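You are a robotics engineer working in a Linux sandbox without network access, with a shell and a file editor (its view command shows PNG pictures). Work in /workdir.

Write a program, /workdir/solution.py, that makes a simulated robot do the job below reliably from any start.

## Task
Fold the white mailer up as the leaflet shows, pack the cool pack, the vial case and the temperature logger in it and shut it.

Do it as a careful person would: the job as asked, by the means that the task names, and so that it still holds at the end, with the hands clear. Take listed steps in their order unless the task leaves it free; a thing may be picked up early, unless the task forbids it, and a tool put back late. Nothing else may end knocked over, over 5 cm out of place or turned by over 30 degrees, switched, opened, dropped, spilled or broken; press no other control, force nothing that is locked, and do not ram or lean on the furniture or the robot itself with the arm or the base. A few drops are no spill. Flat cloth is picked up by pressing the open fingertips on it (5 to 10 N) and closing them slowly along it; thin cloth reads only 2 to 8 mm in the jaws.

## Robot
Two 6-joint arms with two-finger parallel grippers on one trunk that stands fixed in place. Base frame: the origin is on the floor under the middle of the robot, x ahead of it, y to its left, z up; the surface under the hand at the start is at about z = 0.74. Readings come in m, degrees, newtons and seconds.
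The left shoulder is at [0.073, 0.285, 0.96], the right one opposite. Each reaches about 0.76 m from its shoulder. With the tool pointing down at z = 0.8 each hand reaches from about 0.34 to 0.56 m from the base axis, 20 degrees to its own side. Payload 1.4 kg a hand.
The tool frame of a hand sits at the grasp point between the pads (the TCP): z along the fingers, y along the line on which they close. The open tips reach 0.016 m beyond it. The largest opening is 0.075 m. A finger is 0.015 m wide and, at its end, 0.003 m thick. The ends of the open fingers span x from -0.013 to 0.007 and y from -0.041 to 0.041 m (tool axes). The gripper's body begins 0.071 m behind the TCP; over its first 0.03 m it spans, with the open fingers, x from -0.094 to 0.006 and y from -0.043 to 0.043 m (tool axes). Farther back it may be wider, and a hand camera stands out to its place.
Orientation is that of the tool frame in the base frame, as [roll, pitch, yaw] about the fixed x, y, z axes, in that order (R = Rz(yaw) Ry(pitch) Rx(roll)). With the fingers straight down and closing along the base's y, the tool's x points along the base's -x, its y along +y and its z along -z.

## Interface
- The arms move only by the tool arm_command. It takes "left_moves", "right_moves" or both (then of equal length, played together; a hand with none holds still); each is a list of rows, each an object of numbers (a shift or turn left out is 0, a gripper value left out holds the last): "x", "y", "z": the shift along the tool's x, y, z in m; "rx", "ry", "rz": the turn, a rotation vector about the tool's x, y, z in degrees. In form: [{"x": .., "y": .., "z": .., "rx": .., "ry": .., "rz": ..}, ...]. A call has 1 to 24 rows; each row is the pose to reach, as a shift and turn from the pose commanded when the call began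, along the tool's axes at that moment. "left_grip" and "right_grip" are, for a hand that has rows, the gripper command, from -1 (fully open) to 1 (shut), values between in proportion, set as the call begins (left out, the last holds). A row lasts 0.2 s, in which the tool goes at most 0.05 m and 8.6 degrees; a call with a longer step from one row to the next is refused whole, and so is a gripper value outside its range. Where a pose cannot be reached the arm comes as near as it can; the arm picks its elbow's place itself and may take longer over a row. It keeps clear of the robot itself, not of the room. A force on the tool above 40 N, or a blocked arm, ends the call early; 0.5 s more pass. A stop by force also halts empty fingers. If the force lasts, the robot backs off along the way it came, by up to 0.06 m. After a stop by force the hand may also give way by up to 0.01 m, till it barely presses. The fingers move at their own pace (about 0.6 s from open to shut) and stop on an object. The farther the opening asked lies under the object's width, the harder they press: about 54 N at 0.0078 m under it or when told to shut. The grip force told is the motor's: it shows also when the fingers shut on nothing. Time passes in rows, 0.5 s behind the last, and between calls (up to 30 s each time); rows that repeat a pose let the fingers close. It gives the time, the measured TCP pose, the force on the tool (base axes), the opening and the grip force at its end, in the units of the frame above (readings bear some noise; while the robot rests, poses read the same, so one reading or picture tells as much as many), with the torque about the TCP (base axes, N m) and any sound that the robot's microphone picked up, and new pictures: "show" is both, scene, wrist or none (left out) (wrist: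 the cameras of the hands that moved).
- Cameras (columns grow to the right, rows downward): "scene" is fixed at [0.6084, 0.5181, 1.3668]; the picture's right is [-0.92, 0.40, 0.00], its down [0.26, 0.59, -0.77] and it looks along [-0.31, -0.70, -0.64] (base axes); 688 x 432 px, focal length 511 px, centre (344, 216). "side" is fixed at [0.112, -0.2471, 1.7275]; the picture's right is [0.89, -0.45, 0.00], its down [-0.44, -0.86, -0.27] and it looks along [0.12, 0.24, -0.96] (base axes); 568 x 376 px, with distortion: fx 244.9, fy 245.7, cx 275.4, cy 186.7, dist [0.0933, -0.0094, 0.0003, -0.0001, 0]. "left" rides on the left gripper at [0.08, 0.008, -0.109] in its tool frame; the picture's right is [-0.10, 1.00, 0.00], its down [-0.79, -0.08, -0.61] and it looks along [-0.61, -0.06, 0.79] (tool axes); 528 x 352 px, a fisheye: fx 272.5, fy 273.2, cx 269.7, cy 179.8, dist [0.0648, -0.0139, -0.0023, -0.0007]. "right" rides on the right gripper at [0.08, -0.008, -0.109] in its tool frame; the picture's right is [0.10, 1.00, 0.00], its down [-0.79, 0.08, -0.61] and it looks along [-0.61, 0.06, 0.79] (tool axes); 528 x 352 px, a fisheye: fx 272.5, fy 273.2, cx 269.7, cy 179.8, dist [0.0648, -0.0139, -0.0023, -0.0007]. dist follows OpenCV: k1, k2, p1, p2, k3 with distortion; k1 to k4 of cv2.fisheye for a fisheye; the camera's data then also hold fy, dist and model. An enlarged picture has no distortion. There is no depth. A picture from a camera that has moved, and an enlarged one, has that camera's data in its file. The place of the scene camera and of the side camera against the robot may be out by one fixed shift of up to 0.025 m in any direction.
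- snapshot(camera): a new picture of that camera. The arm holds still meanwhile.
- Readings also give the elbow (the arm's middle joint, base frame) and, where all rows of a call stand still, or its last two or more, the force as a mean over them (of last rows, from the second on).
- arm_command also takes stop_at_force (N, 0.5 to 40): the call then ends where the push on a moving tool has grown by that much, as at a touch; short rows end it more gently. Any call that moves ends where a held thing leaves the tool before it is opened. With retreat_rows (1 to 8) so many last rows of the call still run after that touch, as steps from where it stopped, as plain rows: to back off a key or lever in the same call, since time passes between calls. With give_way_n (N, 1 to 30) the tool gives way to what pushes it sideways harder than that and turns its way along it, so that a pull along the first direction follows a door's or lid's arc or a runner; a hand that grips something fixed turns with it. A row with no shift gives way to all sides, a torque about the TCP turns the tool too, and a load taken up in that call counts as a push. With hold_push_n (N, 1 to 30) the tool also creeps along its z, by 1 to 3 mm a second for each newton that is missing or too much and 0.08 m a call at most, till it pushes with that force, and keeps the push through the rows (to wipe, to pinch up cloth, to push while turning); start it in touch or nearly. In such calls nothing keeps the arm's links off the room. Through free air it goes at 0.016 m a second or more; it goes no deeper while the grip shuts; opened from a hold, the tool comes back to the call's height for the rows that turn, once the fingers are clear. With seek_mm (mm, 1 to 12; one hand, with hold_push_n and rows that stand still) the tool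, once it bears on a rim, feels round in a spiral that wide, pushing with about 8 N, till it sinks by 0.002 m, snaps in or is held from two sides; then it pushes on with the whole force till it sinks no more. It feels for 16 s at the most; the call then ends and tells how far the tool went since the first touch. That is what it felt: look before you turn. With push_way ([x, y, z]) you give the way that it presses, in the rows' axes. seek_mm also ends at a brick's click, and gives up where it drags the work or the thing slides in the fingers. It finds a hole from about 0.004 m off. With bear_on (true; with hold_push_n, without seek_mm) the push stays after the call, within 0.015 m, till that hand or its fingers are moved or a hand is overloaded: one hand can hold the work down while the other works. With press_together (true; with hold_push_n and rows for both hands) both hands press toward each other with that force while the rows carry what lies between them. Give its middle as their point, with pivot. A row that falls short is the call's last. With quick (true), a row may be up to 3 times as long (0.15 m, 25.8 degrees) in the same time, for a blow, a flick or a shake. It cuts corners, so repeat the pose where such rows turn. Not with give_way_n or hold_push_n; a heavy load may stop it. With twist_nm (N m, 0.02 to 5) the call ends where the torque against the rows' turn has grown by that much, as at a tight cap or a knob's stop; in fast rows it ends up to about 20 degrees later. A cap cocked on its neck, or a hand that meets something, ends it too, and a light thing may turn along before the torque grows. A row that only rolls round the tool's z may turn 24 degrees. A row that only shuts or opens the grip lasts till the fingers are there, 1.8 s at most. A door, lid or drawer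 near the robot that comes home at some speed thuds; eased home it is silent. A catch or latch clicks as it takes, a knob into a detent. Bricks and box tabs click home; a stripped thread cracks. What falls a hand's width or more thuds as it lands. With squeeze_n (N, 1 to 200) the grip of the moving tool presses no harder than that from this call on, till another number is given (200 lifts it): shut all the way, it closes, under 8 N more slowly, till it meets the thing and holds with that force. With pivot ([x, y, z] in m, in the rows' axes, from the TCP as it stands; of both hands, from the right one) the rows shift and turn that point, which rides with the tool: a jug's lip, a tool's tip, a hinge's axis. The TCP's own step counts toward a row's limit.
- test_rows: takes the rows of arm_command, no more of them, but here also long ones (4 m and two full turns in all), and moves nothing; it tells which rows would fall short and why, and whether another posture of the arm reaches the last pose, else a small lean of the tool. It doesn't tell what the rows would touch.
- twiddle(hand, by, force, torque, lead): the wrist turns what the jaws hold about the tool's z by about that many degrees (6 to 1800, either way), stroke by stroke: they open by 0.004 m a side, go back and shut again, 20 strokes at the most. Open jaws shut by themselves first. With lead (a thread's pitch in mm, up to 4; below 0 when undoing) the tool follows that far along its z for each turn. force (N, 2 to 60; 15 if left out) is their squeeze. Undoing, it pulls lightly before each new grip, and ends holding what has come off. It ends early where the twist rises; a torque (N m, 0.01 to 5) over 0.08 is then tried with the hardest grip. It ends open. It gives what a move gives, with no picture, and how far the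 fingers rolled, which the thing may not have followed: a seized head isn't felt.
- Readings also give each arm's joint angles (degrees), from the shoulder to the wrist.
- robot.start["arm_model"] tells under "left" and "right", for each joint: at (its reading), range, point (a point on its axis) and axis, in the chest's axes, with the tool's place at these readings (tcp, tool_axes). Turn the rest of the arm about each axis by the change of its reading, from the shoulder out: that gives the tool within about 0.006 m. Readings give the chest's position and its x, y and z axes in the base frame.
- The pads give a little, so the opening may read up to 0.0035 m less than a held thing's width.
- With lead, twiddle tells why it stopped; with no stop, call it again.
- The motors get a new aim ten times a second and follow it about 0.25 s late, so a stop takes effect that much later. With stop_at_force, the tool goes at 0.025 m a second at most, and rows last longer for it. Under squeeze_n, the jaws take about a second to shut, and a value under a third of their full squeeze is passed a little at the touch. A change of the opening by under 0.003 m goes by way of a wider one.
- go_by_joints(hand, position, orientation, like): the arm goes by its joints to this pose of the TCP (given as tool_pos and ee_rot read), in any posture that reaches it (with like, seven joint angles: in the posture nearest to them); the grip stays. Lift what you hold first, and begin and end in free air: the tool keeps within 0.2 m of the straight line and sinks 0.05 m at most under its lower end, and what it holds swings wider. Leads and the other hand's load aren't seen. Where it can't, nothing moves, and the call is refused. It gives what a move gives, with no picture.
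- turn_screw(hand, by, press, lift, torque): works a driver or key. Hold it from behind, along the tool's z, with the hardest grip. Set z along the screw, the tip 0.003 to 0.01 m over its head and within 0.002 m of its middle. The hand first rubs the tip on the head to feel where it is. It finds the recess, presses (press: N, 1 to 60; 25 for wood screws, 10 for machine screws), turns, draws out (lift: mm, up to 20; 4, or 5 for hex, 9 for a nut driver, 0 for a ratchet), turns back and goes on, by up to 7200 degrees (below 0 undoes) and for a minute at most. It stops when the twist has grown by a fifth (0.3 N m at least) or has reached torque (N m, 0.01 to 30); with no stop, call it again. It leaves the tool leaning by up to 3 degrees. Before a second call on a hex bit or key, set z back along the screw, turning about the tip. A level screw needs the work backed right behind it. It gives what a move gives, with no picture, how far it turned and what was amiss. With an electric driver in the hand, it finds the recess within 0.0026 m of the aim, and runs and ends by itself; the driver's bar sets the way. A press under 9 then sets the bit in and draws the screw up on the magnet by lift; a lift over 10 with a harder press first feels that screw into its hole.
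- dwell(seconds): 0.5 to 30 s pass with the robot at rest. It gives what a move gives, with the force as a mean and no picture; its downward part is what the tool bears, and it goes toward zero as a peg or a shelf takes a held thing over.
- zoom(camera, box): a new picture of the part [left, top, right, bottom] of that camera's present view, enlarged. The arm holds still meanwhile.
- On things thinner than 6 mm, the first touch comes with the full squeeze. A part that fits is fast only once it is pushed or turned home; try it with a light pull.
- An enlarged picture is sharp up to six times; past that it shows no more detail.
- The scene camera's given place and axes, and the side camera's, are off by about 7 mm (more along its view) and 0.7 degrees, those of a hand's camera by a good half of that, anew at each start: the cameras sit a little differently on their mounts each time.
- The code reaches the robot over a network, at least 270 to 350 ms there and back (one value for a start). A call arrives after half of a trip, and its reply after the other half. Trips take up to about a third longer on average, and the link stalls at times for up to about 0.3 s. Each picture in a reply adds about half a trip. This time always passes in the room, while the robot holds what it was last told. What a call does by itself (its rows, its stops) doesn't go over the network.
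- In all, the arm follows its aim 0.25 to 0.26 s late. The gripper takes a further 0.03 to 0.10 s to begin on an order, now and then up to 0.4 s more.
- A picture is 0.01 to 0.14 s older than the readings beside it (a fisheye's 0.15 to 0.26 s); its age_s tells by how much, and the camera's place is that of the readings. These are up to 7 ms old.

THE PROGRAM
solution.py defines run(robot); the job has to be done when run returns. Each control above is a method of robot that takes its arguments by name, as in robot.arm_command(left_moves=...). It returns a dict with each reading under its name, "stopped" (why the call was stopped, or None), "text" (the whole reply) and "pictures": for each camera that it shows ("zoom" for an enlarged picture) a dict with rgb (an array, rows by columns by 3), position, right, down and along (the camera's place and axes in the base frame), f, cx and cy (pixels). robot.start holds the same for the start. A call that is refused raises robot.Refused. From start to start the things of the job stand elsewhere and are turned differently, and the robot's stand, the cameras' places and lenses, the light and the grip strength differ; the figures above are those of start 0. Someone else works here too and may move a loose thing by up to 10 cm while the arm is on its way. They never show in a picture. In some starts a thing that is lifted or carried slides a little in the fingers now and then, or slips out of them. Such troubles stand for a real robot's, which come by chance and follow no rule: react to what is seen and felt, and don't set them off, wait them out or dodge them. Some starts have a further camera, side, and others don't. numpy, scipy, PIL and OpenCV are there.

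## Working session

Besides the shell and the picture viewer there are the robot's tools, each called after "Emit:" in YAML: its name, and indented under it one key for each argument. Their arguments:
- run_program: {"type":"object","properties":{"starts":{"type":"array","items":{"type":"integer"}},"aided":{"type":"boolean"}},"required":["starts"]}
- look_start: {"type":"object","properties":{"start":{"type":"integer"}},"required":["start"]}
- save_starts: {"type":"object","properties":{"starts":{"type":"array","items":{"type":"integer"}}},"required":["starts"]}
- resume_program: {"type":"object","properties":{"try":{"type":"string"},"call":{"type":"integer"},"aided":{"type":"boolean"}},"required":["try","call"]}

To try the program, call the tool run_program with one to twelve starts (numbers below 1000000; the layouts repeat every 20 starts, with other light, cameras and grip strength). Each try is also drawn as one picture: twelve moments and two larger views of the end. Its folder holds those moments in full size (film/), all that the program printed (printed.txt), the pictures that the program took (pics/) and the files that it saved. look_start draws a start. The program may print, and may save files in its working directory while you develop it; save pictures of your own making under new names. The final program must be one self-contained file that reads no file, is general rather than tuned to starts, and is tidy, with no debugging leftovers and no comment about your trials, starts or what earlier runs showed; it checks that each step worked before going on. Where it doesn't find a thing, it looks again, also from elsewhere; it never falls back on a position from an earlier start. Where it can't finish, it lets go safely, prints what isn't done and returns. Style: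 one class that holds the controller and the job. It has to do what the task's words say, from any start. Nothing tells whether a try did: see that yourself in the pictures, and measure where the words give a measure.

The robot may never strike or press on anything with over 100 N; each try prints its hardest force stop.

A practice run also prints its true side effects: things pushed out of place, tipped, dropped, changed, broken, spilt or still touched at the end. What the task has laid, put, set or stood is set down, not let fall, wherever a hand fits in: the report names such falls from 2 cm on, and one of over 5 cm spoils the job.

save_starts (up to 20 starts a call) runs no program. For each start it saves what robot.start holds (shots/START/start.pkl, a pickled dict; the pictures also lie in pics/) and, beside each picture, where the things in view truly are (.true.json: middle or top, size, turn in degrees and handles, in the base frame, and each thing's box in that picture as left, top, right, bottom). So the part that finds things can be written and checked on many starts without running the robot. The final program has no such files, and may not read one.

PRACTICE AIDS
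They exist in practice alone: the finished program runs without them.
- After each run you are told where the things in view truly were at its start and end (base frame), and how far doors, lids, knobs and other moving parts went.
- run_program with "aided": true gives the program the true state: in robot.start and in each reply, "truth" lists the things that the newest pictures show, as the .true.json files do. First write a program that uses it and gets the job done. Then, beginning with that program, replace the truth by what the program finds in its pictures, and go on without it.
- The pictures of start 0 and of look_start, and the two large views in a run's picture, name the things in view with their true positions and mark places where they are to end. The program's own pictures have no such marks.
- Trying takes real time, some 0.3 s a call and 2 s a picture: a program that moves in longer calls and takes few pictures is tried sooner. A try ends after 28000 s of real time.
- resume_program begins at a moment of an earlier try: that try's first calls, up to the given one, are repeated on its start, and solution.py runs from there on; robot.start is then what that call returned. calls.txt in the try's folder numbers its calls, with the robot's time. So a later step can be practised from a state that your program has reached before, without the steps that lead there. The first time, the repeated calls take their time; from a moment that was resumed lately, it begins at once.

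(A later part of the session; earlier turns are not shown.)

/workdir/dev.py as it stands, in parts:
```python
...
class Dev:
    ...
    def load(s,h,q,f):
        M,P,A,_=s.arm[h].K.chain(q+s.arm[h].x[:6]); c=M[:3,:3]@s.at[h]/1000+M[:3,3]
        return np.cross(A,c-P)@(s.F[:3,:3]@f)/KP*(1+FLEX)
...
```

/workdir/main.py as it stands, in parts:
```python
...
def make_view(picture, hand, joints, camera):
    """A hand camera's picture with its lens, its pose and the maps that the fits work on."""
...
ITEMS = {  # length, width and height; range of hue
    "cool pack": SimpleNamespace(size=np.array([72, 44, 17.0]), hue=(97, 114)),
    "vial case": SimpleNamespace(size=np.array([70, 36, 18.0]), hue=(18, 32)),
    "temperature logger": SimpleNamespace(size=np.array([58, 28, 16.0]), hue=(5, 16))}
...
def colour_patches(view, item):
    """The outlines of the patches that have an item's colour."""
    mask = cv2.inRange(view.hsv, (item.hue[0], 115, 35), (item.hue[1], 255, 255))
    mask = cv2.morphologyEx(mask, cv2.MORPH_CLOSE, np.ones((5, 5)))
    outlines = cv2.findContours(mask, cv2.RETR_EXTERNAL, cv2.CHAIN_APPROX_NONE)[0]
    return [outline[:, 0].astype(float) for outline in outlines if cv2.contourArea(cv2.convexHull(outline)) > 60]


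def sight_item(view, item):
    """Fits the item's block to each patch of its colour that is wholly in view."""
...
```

```bash
cd /workdir && sed -n '1,14p' runs/061_start14/log.txt | cut -c1-200; grep -n -A16 "== 31 prepare" runs/061_start14/log.txt | cut -c1-220; grep "near" runs/061_start14/log.txt | head -1;  grep -n "^3[2-4] " runs/061_start14/calls.txt | cut -c1-600; head -c 600 runs/061_start14/calls.txt
```

```text
state None
3 tour:934 l [288.9 150.  201. ] e[-1.1 -0.   1. ] w75 r [289.4 148.8 197.5] e[-0.6 -1.2 -2.5] w75 |  
4 tour:934 l [378.5 140.2 170.4] e[-1.5  0.2  0.4] w75 r [379.6 139.4 171.4] e[-0.4 -0.6  1.4] w75 |  
5 tour:934 l [418.9 198.1 218.2] e[-1.1 -1.9 -1.8] w75 r [419.5 198.2 217. ] e[-0.5 -1.8 -3. ] w75 |  
6 tour:934 l [401.5 289.6 192.6] e[ 1.5 -0.4  2.6] w75 r [403.1 288.3 191.6] e[ 3.1 -1.7  1.6] w75 |  
7 tour:934 l [331.7 131.2 122.5] e[1.7 1.2 2.5] w75 r [330.  131.3 119.5] e[ 0.   1.3 -0.5] w75 |  
coarse [255.5 -48.    0. ] true [246.9 -56.    1.2]
  no sight left
  no sight right
  left [-0.1 -0.   0.1  1.4 -1.1 -0.1] [-0.5  0.4  0. ] [-0.1 -0.3  0.1] [-1.3 -0.6 -1.2] [-0.1  0.1 -0.3] 0.08 rms [0.4 0.5 0.6 0.3] tips [13.   5.5  0.1  0.1]
  right [-0.2 -0.   0.2  2.8  2.4  3.2] [ 0.5 -0.4  1.2] [-0.1 -0.2 -0.1] [ 5.6  1.4 -9.8] [-0.   0.2 -0.2] 0.11 rms [0.7 0.9 1.8 0.7] tips [0.7 0.5 0.1 0. ]
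place [233.9 -58.3   0.9] true [246.9 -56.    1.2] 9.0s
  item cool pack [192.4 370.7  80.3] err [-1.1  4.8  1.7]
  item vial case [ 341.6 -281.1   25.9] err [ 1.8 -1.2 -0.7]
51:== 31 prepare t=93.6 real=154
52-== 31 end t=93.6 real=154
53-32 pry:1397 l [-53.2 238.5 141.1] e[ 16.8 -11.5  -8.9] w75 |   left hand out of reach, approached as far as the arm can: row 9 (row 9: the arm would meet the robot's body; short by 0.019 m and 5.0 degrees)
54-  clear_hands the left hand fell short of its pose
55-33 try_to:1224 r [ 89.  115.2  77.8] e[-0.3 -0.2 -0.1] w74 |  
56-34 try_to:1224 r [ 74.1 131.1 150.3] e[-1.2  0.  -3.2] w74 |  
57-35 look:1030 l [  7.2 115.5 151.6] e[-0.4  1.8  2.4] w75 r [ -0.1 113.7 149.4] e[ 1.8 -0.2  0.2] w74 |  
58-  look [243.1 -10.4   2.4] err [-0.1  0.3 -0. ] sh 0.86 15s amiss ['F']
59-== 36 look t=108.5 real=181
60-37 pry:1397 l [-51.9 218.5 149.8] e[ 18.1 -31.5  -0.2] w75 |   left hand out of reach, approached as far as the arm can: row 5 (row 5: the arm would meet the robot's body; short by 0.004 m and 1.0 degrees)
61-  clear_hands the left hand fell short of its pose
62-38 look:1030 l [  4.7 119.1 148.3] e[-3.   5.4 -1. ] w75 r [  0.1 113.8 149.4] e[ 1.7 -0.1  0.2] w74 |  
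63-  look [243.2 -10.2   2.4] err [-0.   0.4 -0. ] sh 0.87 10s amiss ['F']
64-== 39 look t=124.8 real=202
65-40 pry:1397 l [-51.7 217.8 150. ] e[ 18.3 -32.2  -0. ] w75 |   left hand out of reach, approached as far as the arm can: row 5 (row 5: the arm would meet the robot's body; short by 0.005 m and 1.0 degrees)
66-  clear_hands the left hand fell short of its pose
67-41 look:1030 l [  4.7 117.8 148. ] e[-2.9  4.2 -1.2] w75 r [ -0.1 114.  149.4] e[1.7 0.1 0.2] w74 |  
near 145.0 far 540.0 left 495.0
32:32 101.1 s arm_command
33:33 102.7 s arm_command
34:34 104.2 s arm_command
1 0.9 s go_by_joints
2 2.1 s go_by_joints
3 4.0 s arm_command
4 8.2 s arm_command
5 12.4 s arm_command
6 16.3 s arm_command
7 21.0 s arm_command
8 33.3 s arm_command
9 35.6 s arm_command
10 37.4 s arm_command
11 39.2 s arm_command
12 43.1 s arm_command
13 44.4 s arm_command
14 47.0 s arm_command
15 48.1 s arm_command
16 49.8 s arm_command
17 51.5 s arm_command
18 53.0 s arm_command
19 54.8 s arm_command
20 57.9 s arm_command
21 63.8 s arm_command
22 65.4 s arm_command
23 67.7 s arm_command
24 70.9 s arm_command
25 72.7 s arm_command
26 75.2 s arm_command
27 81.4 s arm_command
28 84.4 s arm_com
```

```bash
cd /workdir && grep "near" runs/061_start16/log.txt | head -1; grep -A50 "== 234 turn_ears" runs/061_start16/log.txt | cut -c1-230
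```

```text
near 185.0 far 600.0 left 555.0
== 234 turn_ears t=587.7 real=778
== 234 end t=587.7 real=778
235 holding:1376 l [-71.3 247.5 150.6] e[-1.3 -2.5  0.6] |  
236 hold:1356 r [ -1.   71.6 107.9] e[-4.   1.6  0.1] w39 |  
237 hold:1357 r [ 1.7 69.3 16.1] e[-1.3 -0.7  1.3] w39 |  
238 hold:1358 r [ 1.6 88.3 14.4] e[-1.4 -0.2 -0.4] w2 g29 | Rfe=90 
239 hold:1359 r [ 2.7 88.7 14.5] e[-0.3  0.2 -0.3] F[  0.  -0. -14.] w2 g29 |  
240 raise_side:1536 l [  1.1 236.9  62.3] e[ 1.1 -0.   1.5] (r e[-0.5 -0.5 -0.9] f[ 0.3 -0.5 12.5]) | F=92 B=87 
241 raise_side:1537 l [ -1.7 231.    8.2] e[-1.7 -0.   1.4] |  
242 raise_side:1538 l [ -0.2 208.4   6.1] e[-0.2  1.4 -0.7] |  
243 raise_side:1539 l [ 10.2 173.4  66.1] e[ 0.2  1.2 -1.8] F[ 0.  -0.6  0.8] | Li=27 Lt=10 Lo=26 
244 raise_side:1541 l [ 11.7 148.8  84.2] e[ 1.7 -0.9  3.2] F[ 0.  -0.8  0.6] w64 | Li=25 Lt=9 Lo=47 Lfe=88 
245 raise_side:1542 l [ 18.8 110.6  78.6] e[ 0.8 -0.4  3.8] F[ 0.  -1.   0.2] w64 | Lt=4 Li=17 Lo=79 Lfe=89 
246 raise_side:1543 l [19.4 93.1 83.7] e[ 1.4 -2.8  5.3] F[ 0. -2.  0.] w63 | Lt=6 Lo=90 Li=18 
247 raise_side:1543 l [19.4 92.4 82. ] e[ 1.4 -3.6  7.9] F[ 0. -2.  0.] w64 | Lt=8 Li=20 
248 raise_side:1543 l [20.2 91.4 81.4] e[ 2.2 -4.6 10.2] F[ 0. -2.  0.] w64 | Lt=10 Li=23 
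249 fold_side:1570 l [21.2 87.9 81.1] e[ 3.2 -1.9  4.4] F[-0.  -5.4 -4.5] w64 | Lt=16 Li=28 
250 fold_side:1570 l [20.7 83.3 77.9] e[ 2.7 -2.3  4.2] F[-0.  -4.4 -5.6] w64 | Lt=33 
251 fold_side:1570 l [17.7 77.9 72.1] e[-0.3 -2.8  2.2] F[-0.  -3.  -5.6] w64 | Lt=59 
252 fold_side:1570 l [18.2 71.8 69.9] e[ 0.2 -5.4  5.8] F[ 0.  -1.9 -6.4] w64 | Lt=66 
253 fold_side:1570 l [19.9 68.4 69.8] e[ 1.9 -7.1 11.2] F[ 0.  -0.6 -6.9] w64 g2 |  
254 fold_side:1570 l [15.6 76.5 48.7] e[-2.4  1.8 -5.6] F[ 0.   0.6 -6.9] w64 | Lt=68 Li=85 
255 fold_side:1575 l [ 9.4 54.7 48.6] e[-8.6  0.4 -4.3] F[-0.  -1.9 -2.3] w50 | Li=69 Lt=57 Lo=82 Lbe=90 
256 fold_side:1575 l [ 9.6 55.4 40.2] e[-8.4  0.4 -5.3] F[-0.  -1.6 -2. ] w43 | Li=74 Lo=88 Lt=60 
257 fold_side:1575 l [11.9 57.7 32. ] e[-6.1 -0.5 -1.9] F[ 0.  -1.5 -1.3] w39 | Li=81 B=88 
258 fold_side:1577 l [17.5 85.5 22.9] e[-0.5 -0.3 -1. ] w11 g22 | Lo=90 Li=110 Lt=68 
259 fold_side:1579 l [15.6 86.  22.2] e[-2.4  0.7 -0.7] w9 g36 | Li=111 
260 let_go:1369 r [ 1.3 88.4 12.3] e[-1.7 -0.1 -2.5] w2 g29 |  
261 let_go:1371 r [ 1.6 89.1 12.3] e[-1.4  0.6 -2.5] w41 | Rfe=86 
262 retire:1382 r [-71.8 248.8 147.7] e[-1.8 -1.2 -2.3] w41 |  
263 fold_side:1583 l [19.3 71.6 25.9] e[  1.3 -13.1   3.1] F[ 0.  0. -4.] w9 g37 |  dp[  4.  -12.3  -0.2] z(3, 1)
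264 fold_side:1583 l [22.9 58.4 28.3] e[  4.9 -25.9   5.6] F[ 0.  0. -6.] w10 g28 | Li=109 Lt=71 dp[  7.2 -24.5  -0.5] z(4, 2)
265 fold_side:1583 l [25.4 45.2 24.5] e[  7.4 -38.7   1.9] F[ 0.  0. -9.] w12 g29 | Li=108 Lt=72 Rw=9 dp[ 12.2 -39.4  -0.2] z(3, 1)
266 fold_side:1586 l [18.8 83.4 21.7] e[ 0.8 -1.9 -1.1] w9 g26 | Li=112 Lt=68 dp[ 1.3 -4.3 -0.4]
267 fold_side:1587 l [19.1 83.2 22.4] e[ 1.1 -2.1 -0.4] w35 | Li=95 Lo=88 Lt=58 dp[ 0.9  6.7 -0.5]
268 retire:1382 l [-70.8 248.5 149.4] e[-0.8 -1.5 -0.6] w35 | Li=66 Lt=41 Lfe=87 Lbe=88 Lo=51 F=91 B=84 dp[-137.1  176.5  -44. ]
269 look:1030 l [-35.8 117.9 150.1] e[1.9 1.8 0.9] w75 r [-51.1 112.  146.5] e[-1.2  0.6 -2.7] w75 | B=81 dp[-133.6  174.3  -45.7] z(11, 12)
  look [235.4 137.9   1.9] err [-25.8 -32.1  44.5] sh 0.12 27s F=40/91 B=87/81 lid=-1/-5 tuck=-10/-0 Lfe=113/87 Lbe=129/88 Lw=-5/-0 Lo=5/51? Lt=1/41 Li=14/66 Rfe=71/86? Rbe=68/89 Rw=51/9 Ro=51/0? Ri=-1/16? amiss ['F', 'lid', 'tuck
270 look:1030 l [-66.6  94.2 169.4] e[ 0.8 -1.8 -2. ] w75 r [-77.2  88.  171.1] e[ 0.  -0.2 -0.3] w75 | B=80 dp[-133.6  172.6  -46.1] z(9, 9)
  look [273.2 129.5  -6.7] err [ 12.  -38.9  36.3] sh 0.07 52s F=30/90 B=92/80 lid=-4 Lfe=87 Lbe=-52/88 Lw=118/-0 Lo=15/51? Lt=87/41 Li=44/66 Rfe=33/85 Rbe=88 Rw=65/9 Ro=66/0? Ri=15 amiss ['base', 'F', 'B', 'lid', 'tuck', 'Lfe', '
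271 look:1030 l [-16.9 155.8 188.4] e[0.1 0.5 0.7] w75 r [-36.8 152.  187.3] e[-3.3 -0.7 -0.4] w75 |  dp[-131.7  173.   -44.6]
  look [248.5 126.   13.5] err [-14.6 -42.8  55. ] sh 0.08 120s F=0/90 B=72/79 lid=-5 tuck=-20/-0 Lfe=123/87 Lbe=127/88 Lw=-26/-0 Lo=14/51 Lt=87/41 Li=37/66 Rfe=114/85? Rbe=40/89? Rw=58/9 Ro=67/0? Ri=14 amiss ['base', 'F', 'B', 'l
Traceback (most recent call last):
  File "/workdir/devwrap.py", line 125, in guarded
    try: f()
         ~^^
  File "/workdir/devwrap.py", line 143, in job
    step(); d.mark(step.__name__); d.save()
    ~~~~^^
  File "/workdir/main.py", line 1751, in lock_sides
    self.achieve(f"a locked {hand} side", lambda: self.is_locked(hand), expected, self.station(),
```

```bash
cd /workdir && cat > g1.py <<'E'
import re,glob,sys
# top/inner angles through each fold_side
for f in sorted(glob.glob(sys.argv[1]+'/log.txt')):
    cur={}; row=[]; 
    for l in open(f):
        if '|' not in l or l.startswith('  '): continue
        for k,v in re.findall(r'\b([LR][oti])=(-?\d+)',l.split('|')[1]): cur[k]=int(v)
        m=re.match(r'(\d+) (fold_side|raise_side|right_side):\d+ ([lr]) \[(.*?)\] e\[(.*?)\]',l)
        if m:
            S=m[3].upper(); e=[float(x) for x in m[5].split()]
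            if not row: head=f.split('/')[1]+' '+m[1]+S
            row.append((m[2],f"{cur.get(S+'t',0)}/{cur.get(S+'i',0)}"+(f"({e[2]:.0f})" if len(sys.argv)>2 else '')+('*' if 'click' in l else '')))
        elif row and ('look' in l):
            pre=[r[1] for r in row if r[0]!='fold_side'][-1:]
            print(head,*pre,'|',*[r[1] for r in row if r[0]=='fold_side'],'->',cur.get(S+'o')); row=[]
E
python g1.py 'runs/061*' e | cut -c1-230
```

```text
061_start10 257L 7/22(8) | 15/33(3) 27/33(4) 49/33(2) 93/30(-5) 96/42(-9) 96/59(-13) 81/42(-7) 86/46(-6) 92/46(-2) 80/89(1) 70/110(3) 74/106(5) 80/100(4)* 80/100(3) 79/100(3) -> 90
061_start10 293R 5/20(1) | 18/30(1) 33/30(2) 59/30(-0) 96/32(-8) 96/44(-10) 98/58(-14) 82/39(-5) 91/49(-6) 94/45(-1) 84/82(3) 72/99(5) 74/106(6) 80/100(5)* 80/100(4) 80/100(3) -> 90
061_start11 278L 8/27(9) | 14/35(3) 25/37(4) 52/37(1) 91/34(-8) 95/49(-12) 95/62(-17) 81/45(-10) 86/48(-9) 91/49(-3) 88/77(-0) 70/110(1) 73/107(4) 78/103(4) 81/100(-0)* 81/100(0) 80/100(-1) -> 90
061_start11 314R 5/21(1) | 15/30(1) 28/30(2) 57/32(1) 95/32(-8) 96/46(-11) 96/59(-15) 82/44(-9) 87/47(-9) 93/47(-3) 89/75(2) 70/110(2) 75/106(4) 80/101(4)* 80/101(3) 80/101(1) -> 90
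061_start12 259L 11/31(12) | 21/36(3) 29/36(4) 56/36(-0) 98/34(-9) 98/46(-12) 98/59(-15) 84/41(-8) 90/44(-9) 95/47(-4) 95/67(0) 92/70(2) 70/111(5) 72/108(6) 81/99(3)* 80/101(2) 80/101(1) -> 90
061_start12 294R 5/21(4) | 13/30(1) 24/33(3) 43/33(2) 84/32(-2) 98/35(-4) 98/48(-6) 95/35(-7) 98/39(-4) 92/71(-0) 90/73(2) 73/107(4) 78/102(5) 89/92(-0)* 87/93(1) 87/93(-1) -> 90
061_start13 319L 6/21(2) | 14/31(2) 26/33(3) 55/33(1) 92/33(-6) 94/44(-8) 94/64(-15) 80/45(-8) 84/48(-7) 90/48(-3) 84/82(-0) 69/111(2) 73/107(4) 78/103(4) 82/98(1)* 82/98(1) 81/98(-0) -> 90
061_start13 360R 6/20(1) | 14/30(2) 33/32(2) 57/32(1) 94/34(-8) 94/50(-12) 95/62(-14) 82/43(-7) 88/46(-9) 94/48(-5) 88/77(-1) 70/110(1) 73/107(2) 77/103(3) 83/98(-1)* 83/98(0) 81/98(0) -> 90
061_start16 240L 10/23(10) | 16/28(4) 33/28(4) 59/28(2) 66/28(6) 66/28(11) 68/85(-6) 57/69(-4) 60/74(-5) 60/81(-2) 68/110(-1) 68/111(-1) 68/111(3) 71/109(6) 72/108(2) 68/112(-1) 58/95(-0) -> 51
061_start17 285L 10/26(15) | 15/32(5) 21/34(6) 42/34(5) 92/30(-5) 95/41(-6) 95/60(-11) 85/46(-7) 85/45(-5) 92/45(-1) 89/75(2) 80/87(4) 74/106(4) 78/102(6) 84/97(3)* 84/97(3) 82/97(1) -> 90
061_start17 321R 5/22(1) | 14/30(1) 25/33(1) 48/33(1) 91/33(-6) 96/40(-8) 96/56(-13) 84/40(-9) 87/46(-9) 94/46(-3) 87/79(-0) 73/99(2) 75/106(2) 80/100(2)* 80/100(1) 80/100(1) -> 90
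061_start18 247L 9/27(12) | 15/34(5) 23/36(6) 44/36(5) 83/34(-1) 96/43(-6) 96/61(-10) 81/42(-6) 86/46(-6) 93/47(-1) 88/76(2) 70/110(4) 74/107(5) 78/103(5) 83/97(2)* 83/97(2) 82/97(2) -> 90
061_start18 289R 6/18(0) | 18/26(0) 28/26(2) 53/26(2) 96/26(-4) 97/35(-5) 97/56(-11) 80/46(-8) 87/45(-8) 96/45(-4) 88/77(-0) 72/100(2) 75/106(2) 80/101(2)* 80/101(1) 80/101(1) -> 90
061_start5 267L 8/22(9) | 19/30(3) 32/30(4) 55/30(1) 84/33(-3) 87/47(-4) 87/68(-12) 73/51(-6) 78/55(-6) 84/57(-3) 78/92(-1) 67/113(0) 71/109(3) 75/105(3) 80/100(-1)* 79/101(-1) 79/101(-2) -> 90
061_start5 303R 5/21(2) | 15/32(2) 33/32(2) 55/32(2) 88/33(-5) 91/46(-6) 91/64(-12) 78/46(-7) 82/48(-6) 90/50(-3) 83/83(0) 70/110(1) 74/106(4) 77/103(4) 82/99(-0)* 82/99(0) 80/99(-2) -> 90
061_start6 329L 7/22(1) | 17/32(1) 35/32(1) 59/32(-1) 92/34(-8) 92/49(-11) 92/63(-15) 79/46(-9) 84/49(-9) 89/52(-4) 83/84(-2) 70/110(1) 73/107(2) 77/104(4) 82/98(0)* 82/98(-0) 81/98(-1) -> 90
061_start6 363R 5/20(2) | 16/30(2) 32/30(2) 55/30(2) 92/30(-5) 94/42(-6) 94/62(-14) 80/44(-8) 85/47(-7) 90/50(-2) 82/85(-0) 70/110(2) 73/107(4) 78/103(4) 83/98(1)* 82/99(1) 82/99(0) -> 90
061_start7 394L 7/22(4) | 16/32(1) 36/32(1) 64/32(-1) 98/31(-6) 98/42(-7) 98/59(-12) 81/43(-5) 88/46(-5) 94/44(-1) 91/72(1) 89/75(4) 72/108(6) 77/103(5) 84/96(4)* 82/98(3) 82/98(3) -> 90
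061_start7 430R 7/22(1) | 14/31(1) 26/33(2) 50/33(3) 90/32(-5) 98/38(-6) 98/53(-10) 85/37(-8) 91/41(-8) 96/44(-3) 94/68(0) 93/70(3) 71/109(3) 76/104(5) 84/96(3)* 84/96(2) 83/96(1) -> 90
061_start8 254L 10/28(12) | 20/35(3) 29/35(4) 54/35(0) 89/35(-5) 90/46(-7) 90/65(-13) 78/46(-8) 84/49(-8) 88/52(-3) 84/82(-2) 67/113(1) 70/110(4) 74/106(5) 81/99(1)* 79/101(0) 79/101(-1) -> 90
061_start8 295R 5/22(2) | 14/31(2) 27/33(3) 50/33(2) 89/30(-4) 92/41(-5) 92/61(-12) 79/46(-8) 85/48(-8) 90/50(-4) 69/111(2) 74/107(3) 78/103(4) 84/96(-0)* 82/99(0) 82/99(-0) -> 90
```

```bash
cd /workdir; for f in runs/061*/log.txt; do echo $f $(grep -B3 -A14 "raise_side:1536" $f | grep -o " [FB]=[0-9]*" | tr -d '\n'); done
```

```text
runs/061_start10/log.txt
runs/061_start11/log.txt
runs/061_start12/log.txt
runs/061_start13/log.txt
runs/061_start14/log.txt
runs/061_start16/log.txt F=92 B=87
runs/061_start17/log.txt B=85
runs/061_start18/log.txt
runs/061_start5/log.txt
runs/061_start6/log.txt
runs/061_start7/log.txt
runs/061_start8/log.txt
```

```bash
cd /workdir && for f in runs/061*/log.txt runs/058*/log.txt; do echo $f $(grep -B3 "== [0-9]* turn_ears" $f | grep "  look" | grep -o " \([FB]\|[LR][fb]e\)=[0-9/?]*" | tr -d '\n'); done; grep -B22 "== 234 turn_ears" runs/061_start16/log.txt | cut -c1-200 | head -30
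```

```text
runs/061_start10/log.txt F=91 B=83 Lfe=90 Lbe=87 Rfe=83 Rbe=92/88
runs/061_start11/log.txt F=87 B=84 Lfe=88 Lbe=88 Rfe=86 Rbe=83
runs/061_start12/log.txt F=91 B=84 Lfe=92 Lbe=85 Rfe=86 Rbe=87
runs/061_start13/log.txt F=91 B=83 Lfe=86 Lbe=90 Rfe=84 Rbe=88
runs/061_start14/log.txt
runs/061_start16/log.txt F=92 B=85 Lfe=86 Lbe=90 Rfe=85 Rbe=88
runs/061_start17/log.txt F=91 B=85 Lfe=87 Lbe=89 Rfe=87 Rbe=83
runs/061_start18/log.txt F=88 B=85 Lfe=87 Lbe=86 Rfe=86 Rbe=83
runs/061_start5/log.txt F=91 B=81 Lfe=88 Lbe=89 Rfe=85 Rbe=86
runs/061_start6/log.txt F=90 B=83 Lfe=87 Lbe=86 Rfe=85 Rbe=88
runs/061_start7/log.txt F=91 B=83 Lfe=95 Lbe=86 Rfe=87 Rbe=91
runs/061_start8/log.txt F=87 B=83 Lfe=86 Lbe=89 Rfe=86 Rbe=86
runs/058_start0/log.txt F=91 B=82 Lfe=90 Lbe=89 Rfe=85 Rbe=87
runs/058_start1/log.txt F=91 B=82 Lfe=92 Lbe=89 Rfe=84 Rbe=84
runs/058_start2/log.txt F=89 B=85 Lfe=86 Lbe=87 Rfe=84 Rbe=93/89
runs/058_start3/log.txt F=91 B=85 Lfe=87 Lbe=87 Rfe=88 Rbe=89
runs/058_start4/log.txt F=90 B=83 Lfe=87 Lbe=87 Rfe=85 Rbe=87
runs/058_start9/log.txt F=91 B=84 Lfe=87 Lbe=88 Rfe=84 Rbe=87
215 push_round:1427 l [16.9 86.  24.6] e[2.9 2.2 2.6] F[ 0.3 -0.8  0. ] | Lbe=110 dp[-1.9  1.5 -0. ]
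216 push_round:1427 l [26.4 67.2 23.4] e[1.1 4.  1.4] F[ 0.8 -0.6  0. ] | Lbe=143 B=85 dp[-1.7  1.6 -0.3]
217 push_round:1427 l [42.4 56.4 24.9] e[1.9 2.  2.9] F[ 1.2 -0.2  0. ] | Lbe=172 dp[-1.8  1.5 -0.2]
218 ease_back:1441 l [ 22.  115.9  20.9] e[ 0.8  0.9 -1.1] | Lbe=91 dp[-1.6  1.5 -0.3]
219 fold_ears:1514 l [ 21.5 117.5  74.3] e[ 0.3  2.6 -2.7] |  dp[-1.6  1.5 -0.3]
220 fold_ears:1517 l [-95.7  80.3  19.2] e[ 2.9 -1.4  3.2] |  dp[-1.8  1.5 -0.2]
221 push_round:1427 l [-59.8 124.8  18.3] e[ 6.2 -0.9  2.3] F[1.2 0.3 0. ] | Lfe=-5 dp[-1.7  1.4 -0.3]
222 push_round:1427 l [-37.8 126.7  16.5] e[-0.8  1.   0.5] F[ 0.6 -0.3  0. ] | Lfe=31 dp[-1.5  1.6 -0.4]
223 push_round:1427 l [-23.4 115.9  15.2] e[-3.   2.8 -0.8] F[ 0.3 -0.7  0. ] | Lfe=60 dp[-1.5  1.6 -0.4]
224 push_round:1427 l [-19.1 102.4  14.7] e[-6.   6.  -1.3] F[-0.1 -1.2  0. ] | Lfe=82 
225 push_round:1427 l [-22.4  98.4  14.6] e[-9.3 16.7 -1.4] F[-1. -2.  0.] (r e[-0.4  2.2 -2.6] f[-0.2 -0.9 13.1]) | Lfe=85 
226 push_round:1427 l [-28.6  90.8  14.1] e[-14.3  13.4  -1.9] F[-1.9 -2.9  0. ] (r e[-0.6  5.8 -3.5] f[ 1.7 -2.7 12.4]) | Lfe=89 dp[-2.9 -6.4  0.6]
227 push_round:1427 l [-34.3  72.1  14.8] e[-15.8   3.5  -1.2] F[-2.4 -2.2  0. ] (r e[-0.9  7.4 -3.7] f[-0.4 -1.4 13.4]) | Lfe=128 Rfe=91 Rbe=90 dp[-4.4 -9.2  1.6]
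228 push_round:1427 l [-41.1  53.9  14. ] e[-6.1 -0.7 -2. ] F[-1.8 -0.4  0. ] | Lfe=165 B=86 dp[-4.3 -9.2  1.6]
229 ease_back:1441 l [-19.  109.   14.8] e[-0.5 -1.4 -1.2] | Lfe=99 dp[-4.4 -9.2  1.6]
230 retire:1382 l [-71.9 247.5 149.3] e[-1.9 -2.5 -0.7] |  dp[-4.3 -9.1  1.5]
231 let_go:1369 r [ 1.7 92.7 11.6] e[-1.3  4.2 -3.3] w2 g29 | Lfe=87 dp[-3.9 -4.8  1.2]
232 let_go:1371 r [ 0.5 91.4 10.7] e[-2.5  2.9 -4.1] w40 | Rfe=86 Rbe=89 F=91 Lfe=85 dp[-3.9 -4.6  1.2]
233 retire:1382 r [-72.4 248.9 147.1] e[-2.4 -1.1 -2.9] w40 |  dp[-3.9 -4.5  1.2]
234 look:1030 l [-41.6 115.9 152.8] e[-1.6  0.6  3.6] w75 r [-47.9 113.9 149.7] e[-0.2  1.6  0.4] w74 |  dp[-3.9 -4.5  1.2]
  look [394.8  -4.2   3.1] err [-0.3 -0.2 -0.1] sh 0.79 11s F=92 B=85 lid=-3 Lfe=86 Lbe=90 Li=12 Rfe=85 Rbe=88 Rw=11 Ri=16 amiss ['lid']
== 234 look t=587.7 real=778
== 234 turn_ears t=587.7 real=778
```

```bash
cd /workdir && grep -A42 "== 322 lock_sides" runs/061_start8/log.txt | tail -22 | cut -c1-200; echo ...; grep -A300 "== 322 lock_sides" runs/061_start8/log.txt | grep "item\|clear_hands\|look \[" | cut -c1-110; sed -n '30,80p' check.py
```

```text
339 set_down:1155 l [ 2.4 35.8 24.7] e[-0.6 -1.4  0.8] w44 g16 |  
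340 set_down:1156 l [ 2.3 36.7 15.4] e[-0.7 -0.5  3.5] F[ 0.  0. -2.] w44 g17 |  
341 release:1148 l [ 1.3 37.6 12.3] e[-1.7  0.4  0.4] w52 |  
342 release:1149 l [-9.1 40.  90.6] e[-0.1  2.8 -6.3] w52 |  
343 look:1030 l [-39.5 112.2 147. ] e[ 3.  -2.2 -2.3] w74 r [-44.5 114.3 148.3] e[ 0.7  0.9 -1. ] w75 |  
  look [401.  -48.2   0.7] err [-0.1  0.8  0. ] sh 0.63 2s F=87 B=85 Lfe=90 Lbe=90 Lo=90 Lt=86/79 Li=94/100 Rfe=90 Rbe=90 Rw=10 Ro=89 Rt=86/81 Ri=94/98 amiss ['base', 'B', 'Lbe', 'Lo', 'Rfe']
== 343 look t=790.7 real=1003
344 pick:1120 l [-55.6 326.8 156.4] e[ 1.1 -2.2 -3.6] w74 |  
345 pick:1120 l [-55.7 326.8 155.9] e[ 1.  -2.2 -4.1] w74 |  
346 travel:1094 r [260.2 275.6  76.5] e[-1.1 -1.3  4.2] w75 |  dp[ 5.5 -3.9  4. ]
  item vial case [ 665.8 -321.7  158.8] err [ 4.5 -4.7 -0. ]
  clear_hands None
347 try_to:1224 r [259.7 275.8  76.3] e[-0.5  0.1 -0.2] w75 |  dp[ 5.5 -3.9  4. ]
348 try_to:1224 r [241.3 276.  144.6] e[-0.  -0.4 -4.1] w75 |  dp[ 5.5 -3.9  4. ]
349 tour:934 l [-107.   199.8  196.9] e[ 1.4  0.3 -3.1] w74 r [-110.1  100.9  199. ] e[ 2.1  0.5 -1. ] w75 |  dp[ 5.1 -3.8  3.5]
  item vial case None err None
  clear_hands None
350 tour:934 l [-20.3 189.  169.7] e[-1.8  0.5 -0.3] w74 r [-23.   91.9 171.4] e[-0.9  0.3  1.4] w75 |  dp[ 5.1 -3.8  3.5]
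351 tour:934 l [ 21.8 246.5 217.7] e[-0.4 -1.4 -2.3] w74 r [ 15.6 150.5 217.4] e[-1.5 -1.5 -2.6] w75 |  dp[ 5.1 -3.8  3.5]
352 tour:934 l [  5.8 337.2 190.8] e[ 2.4 -0.9  0.8] w74 r [ -4.3 239.3 190.4] e[-0.2 -2.5  0.4] w75 |  dp[ 4.9 -3.8  4. ]
  item vial case [ 660.9 -321.5  159.3] err [-0.5 -4.5  0.5]
353 pick:1120 l [-55.9 330.9 157.1] e[ 0.8  2.  -2.9] w74 |  dp[ 4.9 -3.8  4. ]
...
  look [401.3 -49.1   0.7] err [ 0.2 -0.1  0. ] sh 0.63 2s F=87 B=84 Lfe=90 Lbe=90 Lo=90 Lt=86/79 Li=94/100 Rf
  item cool pack [534.5 328.3   3.6] err [ 2.7  0.8 -0.2]
  look [401.  -48.2   0.7] err [-0.1  0.8  0. ] sh 0.63 2s F=87 B=85 Lfe=90 Lbe=90 Lo=90 Lt=86/79 Li=94/100 Rf
  item vial case [ 665.8 -321.7  158.8] err [ 4.5 -4.7 -0. ]
  clear_hands None
  item vial case None err None
  clear_hands None
  item vial case [ 660.9 -321.5  159.3] err [-0.5 -4.5  0.5]
  item vial case [ 660.9 -321.5  159.3] err [-0.5 -4.5  0.5]
  clear_hands None
  item vial case None err None
  clear_hands None
  item vial case [ 660.7 -321.   159.5] err [-0.7 -4.   0.7]
  item vial case [ 660.7 -321.   159.5] err [-0.7 -4.   0.7]
  clear_hands None
  item vial case None err None
  clear_hands None
  item vial case [ 658.8 -321.4  159.4] err [-2.6 -4.4  0.7]
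  item vial case [ 658.8 -321.4  159.4] err [-2.6 -4.4  0.7]
  clear_hands None
  item vial case None err None
  clear_hands None
  item vial case [ 661.1 -321.2  159.6] err [-0.2 -4.2  0.8]
  item vial case [ 661.1 -321.2  159.6] err [-0.2 -4.2  0.8]
  clear_hands None
  item vial case None err None
  clear_hands None
  item vial case [ 660.5 -322.4  159.6] err [-0.9 -5.3  0.9]
  clear_hands the vial case can't be gripped
  look [405.6 -51.7   4.3] err [-0.5  0.3 -0.1] sh 0.66 2s F=87 B=84 Lfe=90 Lbe=90 Lo=90 Lt=86/79 Li=94/100 Rf
  look [401.9 -52.3   2.1] err [ 0.5 -0.3 -0.1] sh 0.62 1s F=87 B=84 Lfe=90 Lbe=90 Lo=90 Lt=86/79 Li=94/100 Rf
  item vial case [ 660.5 -322.4  159.6] err [-0.9 -5.3  0.9]
  clear_hands None
  item vial case None err None
  clear_hands None
  item vial case [ 660.8 -321.6  158.9] err [-0.6 -4.5  0.1]
  item vial case [ 660.8 -321.6  158.9] err [-0.6 -4.5  0.1]
  clear_hands None
  item vial case None err None
  clear_hands None
  item vial case [ 659.3 -321.3  159.2] err [-2.  -4.3  0.5]
  item vial case [ 659.3 -321.3  159.2] err [-2.  -4.3  0.5]
  clear_hands None
  item vial case None err None
  clear_hands None
  item vial case [ 662.  -322.6  159.1] err [ 0.6 -5.6  0.3]
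  item vial case [ 662.  -322.6  159.1] err [ 0.6 -5.6  0.3]
  clear_hands None
  item vial case None err None
  clear_hands None
  item vial case [ 659.  -322.3  159. ] err [-2.4 -5.3  0.3]
  item vial case [ 659.  -322.3  159. ] err [-2.4 -5.3  0.3]
  clear_hands None
  item vial case None err None
  clear_hands None
  item vial case [ 661.1 -321.8  159.6] err [-0.3 -4.7  0.8]
  clear_hands the vial case can't be gripped
  look [403.6 -53.6   3.8] err [-0.5 -0.6 -0. ] sh 0.64 5s F=87 B=84 Lfe=90 Lbe=90 Lo=90 Lt=86/79 Li=94/100 Rf
  item vial case [ 661.1 -321.8  159.6] err [-0.3 -4.7  0.8]
  clear_hands None
  item vial case None err None
  clear_hands None
  item vial case [ 661.  -321.1  159.6] err [-0.3 -4.1  0.9]
  item vial case [ 661.  -321.1  159.6] err [-0.3 -4.1  0.9]
  clear_hands None
  item vial case None err None
  clear_hands None
  item vial case [ 660.5 -321.3  -19.9] err [-0.9 -4.3  1.3]
  look [403.6 -52.8   4. ] err [-0.8  1.2 -0.1] sh 0.65 2s F=87 B=85 Lfe=90 Lbe=90 Lo=90 Lt=86/79 Li=94/100 Rf
  item vial case [ 660.5 -321.3  -19.9] err [-0.9 -4.3  1.3]
  clear_hands None
  item vial case None err None
  clear_hands None
  item vial case [ 661.1 -321.4  -19.4] err [-0.2 -4.4  1.8]
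  item vial case [ 662.3 -321.1  -20.7] err [ 0.9 -4.1  0.5]
  item vial case [ 450.  -400.   -14.4] err [ 1.9 -4.8 -0.2]
  clear_hands None
  item vial case [ 448.1 -395.2  -14.7] err [ 0.1 -0.1 -0.5]
  look [405.4 -55.    4.6] err [-0.  -1.  -0.1] sh 0.63 1s F=87 B=84 Lfe=90 Lbe=90 Lo=90 Lt=86/79 Li=94/100 Rf
  look [393.7 -49.    1.4] err [-0.4 -0.  -0.5] sh 0.64 2s F=87 B=84 Lfe=90 Lbe=90 Lo=90 Lt=86/79 Li=94/100 Rf
  item vial case [ 448.2 -398.9  -14.9] err [ 0.1 -3.7 -0.6]
  look [393.8 -50.    1.4] err [-0.3 -1.  -0.5] sh 0.61 4s F=87 B=85 Lfe=90 Lbe=90 Lo=90 Lt=86/79 Li=94/100 Rf
  item temperature logger [ 656.3 -409.7   64.6] err [ 0.3 -4.7 -0.2]
  item temperature logger [ 449.  -399.9  -13.9] err [-3.1 -5.7  0.4]
  look [393.2 -49.    1.4] err [-0.9 -0.  -0.5] sh 0.65 2s F=87 B=85 Lfe=90 Lbe=90 Lo=90 Lt=86/79 Li=94/100 Rf
  item temperature logger [ 452.4 -397.5  165.4] err [ 0.4 -3.3 -0.4]
    def send(s,rows,options):
        for row in rows:
            S={}
            for h in HANDS:
                a=s.arms[h]; way,q,qc=row[h] if h in row else (a.way,a.joints,a.sent)
                S[h]=(body.arm_spheres(KK[h],qc,h,a.width),body.arm_spheres(KK[h],q,h,a.width)*1000)
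                if h in row and s.on:
                    m=np.degrees(np.minimum(q-a.limits[:,0],a.limits[:,1]-q)); s.note('joint',m.min(),f'{h[0]}J{m.argmin()+1}')
                    s.note('elbow',np.degrees(q[2]),h[0]); s.note('plat',1000*body.platform_gap(S[h][0]),h[0])
                    P=S[h][1][:-17-6]; P=np.vstack([P,S[h][1][-17:]]); w=P[:,2]-TABLE
                    s.note('behind',-((P[:,0]+P[:,3]*1.1-0.466*np.minimum(w,270)).max()-s.place[0]),h[0])
                    if h=='left':
                        k=P[:,0]>300; s.note('left',-((P[k,1]+P[k,3]-np.interp(w[k]-P[k,3],[70,71,135,136],[5,25,25,50])).max(initial=0)-s.place[1]))
                    B=S[h][1][S[h][1][:,3]>0]; s.note('table',(B[:,2]-B[:,3]-TABLE).min(),h[0])
                    g=card_gap(B,s.box,s.angles,s.skip)
                    if s.skip and h=='right' and s.angles['back']<60 and s.arms['left'].way.force.any() and row is rows[-1]:
                        for b in range(50,165,4):
                            for l in (0,-10,-20): gg=card_gap(S['left'][1],s.box,{**s.angles,'back':b,'lid':l},[n for n in PANELS if n not in LID]); s.note('swing',gg[0],f'{b} {gg[1:]}')
                    pass; s.note('card',g[0],f'{h[0]} {g[1]} {g[2]}')
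            if s.on: s.note('arms',1000*body.gap(S['left'][0],S['right'][0]))
        for hand,(way,joints,sent) in rows[-1].items():
            a=s.arms[hand]; a.way,a.joints,a.sent=way,joints,sent; s.reply[hand+'_joint angles']=np.insert(np.degrees(joints),2,0)
    def take_views(s,paths): s.play(paths,dict.fromkeys(paths,OPEN),step=45,twist=8); return []
    def look(s,*a,**k): s.take_views({h:[s.aimed(h,*LOOKOUTS[0][:2])] for h in HANDS})
    def seek_item(s,name): s.items[name]=np.array([450,400*(1 if name=='cool pack' else -1),0])
    def pick(s,h,name,grasps):
        s.items[name]=np.array([450,400*SIDE[h],15*SIDE[h]]); g=grasps[0]; s.on=False; s.move(OTHER[h], s.way(OTHER[h], (340, 280, 160), -UP, -U, frame=WORLD))
        s.move(h,Way(pose(CARRY*UP)@on_table(s.items[name])@g.tool,NO_PUSH,FINGERTIP),width=g.width); s.held=g.width; s.on=True; s.load=h,name,g; return g
A0={'right wing':10}; A1={**A0,'back':48}; A2={**A1,'front':6,'left inner':16,'right inner':16}
A3={**A2,'front':87,'left front ear':-33,'right front ear':-33}; A4={**A3,'back':88,'front':82,'left back ear':-33,'right back ear':-33}
A5={**A4,**{f'{h} {w} ear':85 for h in HANDS for w in('front','back')}}
A6={**A5,**{f'{h} {w}':90 for h in HANDS for w in('wall','top','inner')},'back':86}; A7={**A6,'left wing':88,'right wing':88}; A8={**A7,'tuck':51,'back':84}
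LID=('back','lid','tuck','left wing','right wing','left back ear','right back ear')
def holding(d,a,h): d.holding(a,h)
A45={**A4,'back':78,'right front ear':85,'right back ear':85}
STEPS={'looks':(A6,lambda d:[d.take_views({h:[d.aimed(h,*l[:2])] for h in HANDS}) for l in LOOKOUTS],()),'looks0':({},lambda d:[d.take_views({h:[d.aimed(h,*l[:2])] for h in HANDS}) for l in LOOKOUTS],()),'wingpry':({},lambda d:d.pry_wing(),()),'lid':(A0,lambda d:d.raise_lid(),()),'frontpry':(A1,lambda d:d.pry_front(),()),
 'sidepry':(A1,lambda d:[(d.pry_side(h),d.look()) for h in HANDS],()),'front':(A2,lambda d:d.fold_front(),()),'back':(A3,lambda d:d.fold_back(),LID),
 'earsL':(A45,lambda d:holding(d,d.fold_ears,'left'),()),'earsR':(A4,lambda d:holding(d,d.fold_ears,'right'),()),'sideL':(A5,lambda d:holding(d,d.fold_side,'left'),()),'sideR':({**A5,'right wing':0,'left wall':90,'left top':90,'left inner':90},lambda d:holding(d,d.fold_side,'right'),()),
 'retry':({**A5,'left wall':54,'left top':38,'left inner':70},lambda d:holding(d,d.fold_side,'left'),()),
 'pack':(A6,lambda d:[(d.pack(n),d.look()) for n in SLOTS],()),'wingL':(A6,lambda d:holding(d,d.fold_wing,'left'),()),'wingR':(A6,lambda d:holding(d,d.fold_wing,'right'),()),
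 'tuck':(A7,lambda d:holding(d,d.fold_tuck,'right'),LID),'shut':(A8,lambda d:d.shut_lid('right'),LID),
 'slide':({},lambda d:d.slide(d.place+[5,5,3]),()),'slide2':(A4,lambda d:d.slide(d.place+[5,5,3]),()),'slide3':(A6,lambda d:d.slide(d.place+[5,5,3]),()),'close':({},lambda d:d.tour(CLOSE_UPS),())}
def check(name,places,verbose=True):
    A,f,skip=STEPS[name]; rec={}
    for p in places:
        d=Dry(p,A); d.skip=skip
        try: f(d); d.look()
        except RuntimeError as e: d.note('fail',-1,str(e)); import traceback; print('   FAIL',p,e,[f'{x.name}:{x.lineno}' for x in traceback.extract_tb(sys.exc_info()[2])][2:5])
        for k,v in d.rec.items():
            if k not in rec or v[0]<rec[k][0]: rec[k]=v+(p,)
    lim=dict(joint=3,elbow=42,plat=15,arms=14,behind=-140,left=-435,table=8,card=4,swing=12)
```

```bash
cd /workdir && cat > g2.py <<'E'
import pickle,sys,numpy as np,cv2
from main import *
run=sys.argv[1]; ns=eval(sys.argv[2]); S=pickle.load(open(f'runs/{run}/shots.pkl','rb')); ims=[]
for s in S:
    if s['n'] in ns and (len(sys.argv)<4 or s['hand']==sys.argv[3]):
        v=make_view(s['picture'],s['hand'],s['joints'],s['camera']); im=s['picture']['rgb'][...,::-1].copy()
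        for n,it in ITEMS.items():
            for o in colour_patches(v,it): cv2.polylines(im,[o.astype(np.int32)],True,(0,0,255),1)
            print(s['n'],s['hand'],n,[(np.round(x.place),round(x.miss,1)) for x in sight_item(v,it)],len(colour_patches(v,it)))
        ims.append(im)
while len(ims)%2: ims.append(0*ims[0])
cv2.imwrite('v/a.jpg',np.vstack([np.hstack(ims[i:i+2]) for i in range(0,len(ims),2)]))
E
python g2.py 061_start8 "[346,351]" right
```

```text
346 right cool pack [] 0
346 right vial case [] 1
346 right temperature logger [(array([ 656., -411.,   69.]), np.float64(1.9))] 1
351 right cool pack [] 1
351 right vial case [] 1
351 right temperature logger [(array([ 656., -410.,   65.]), np.float64(2.7))] 1
```

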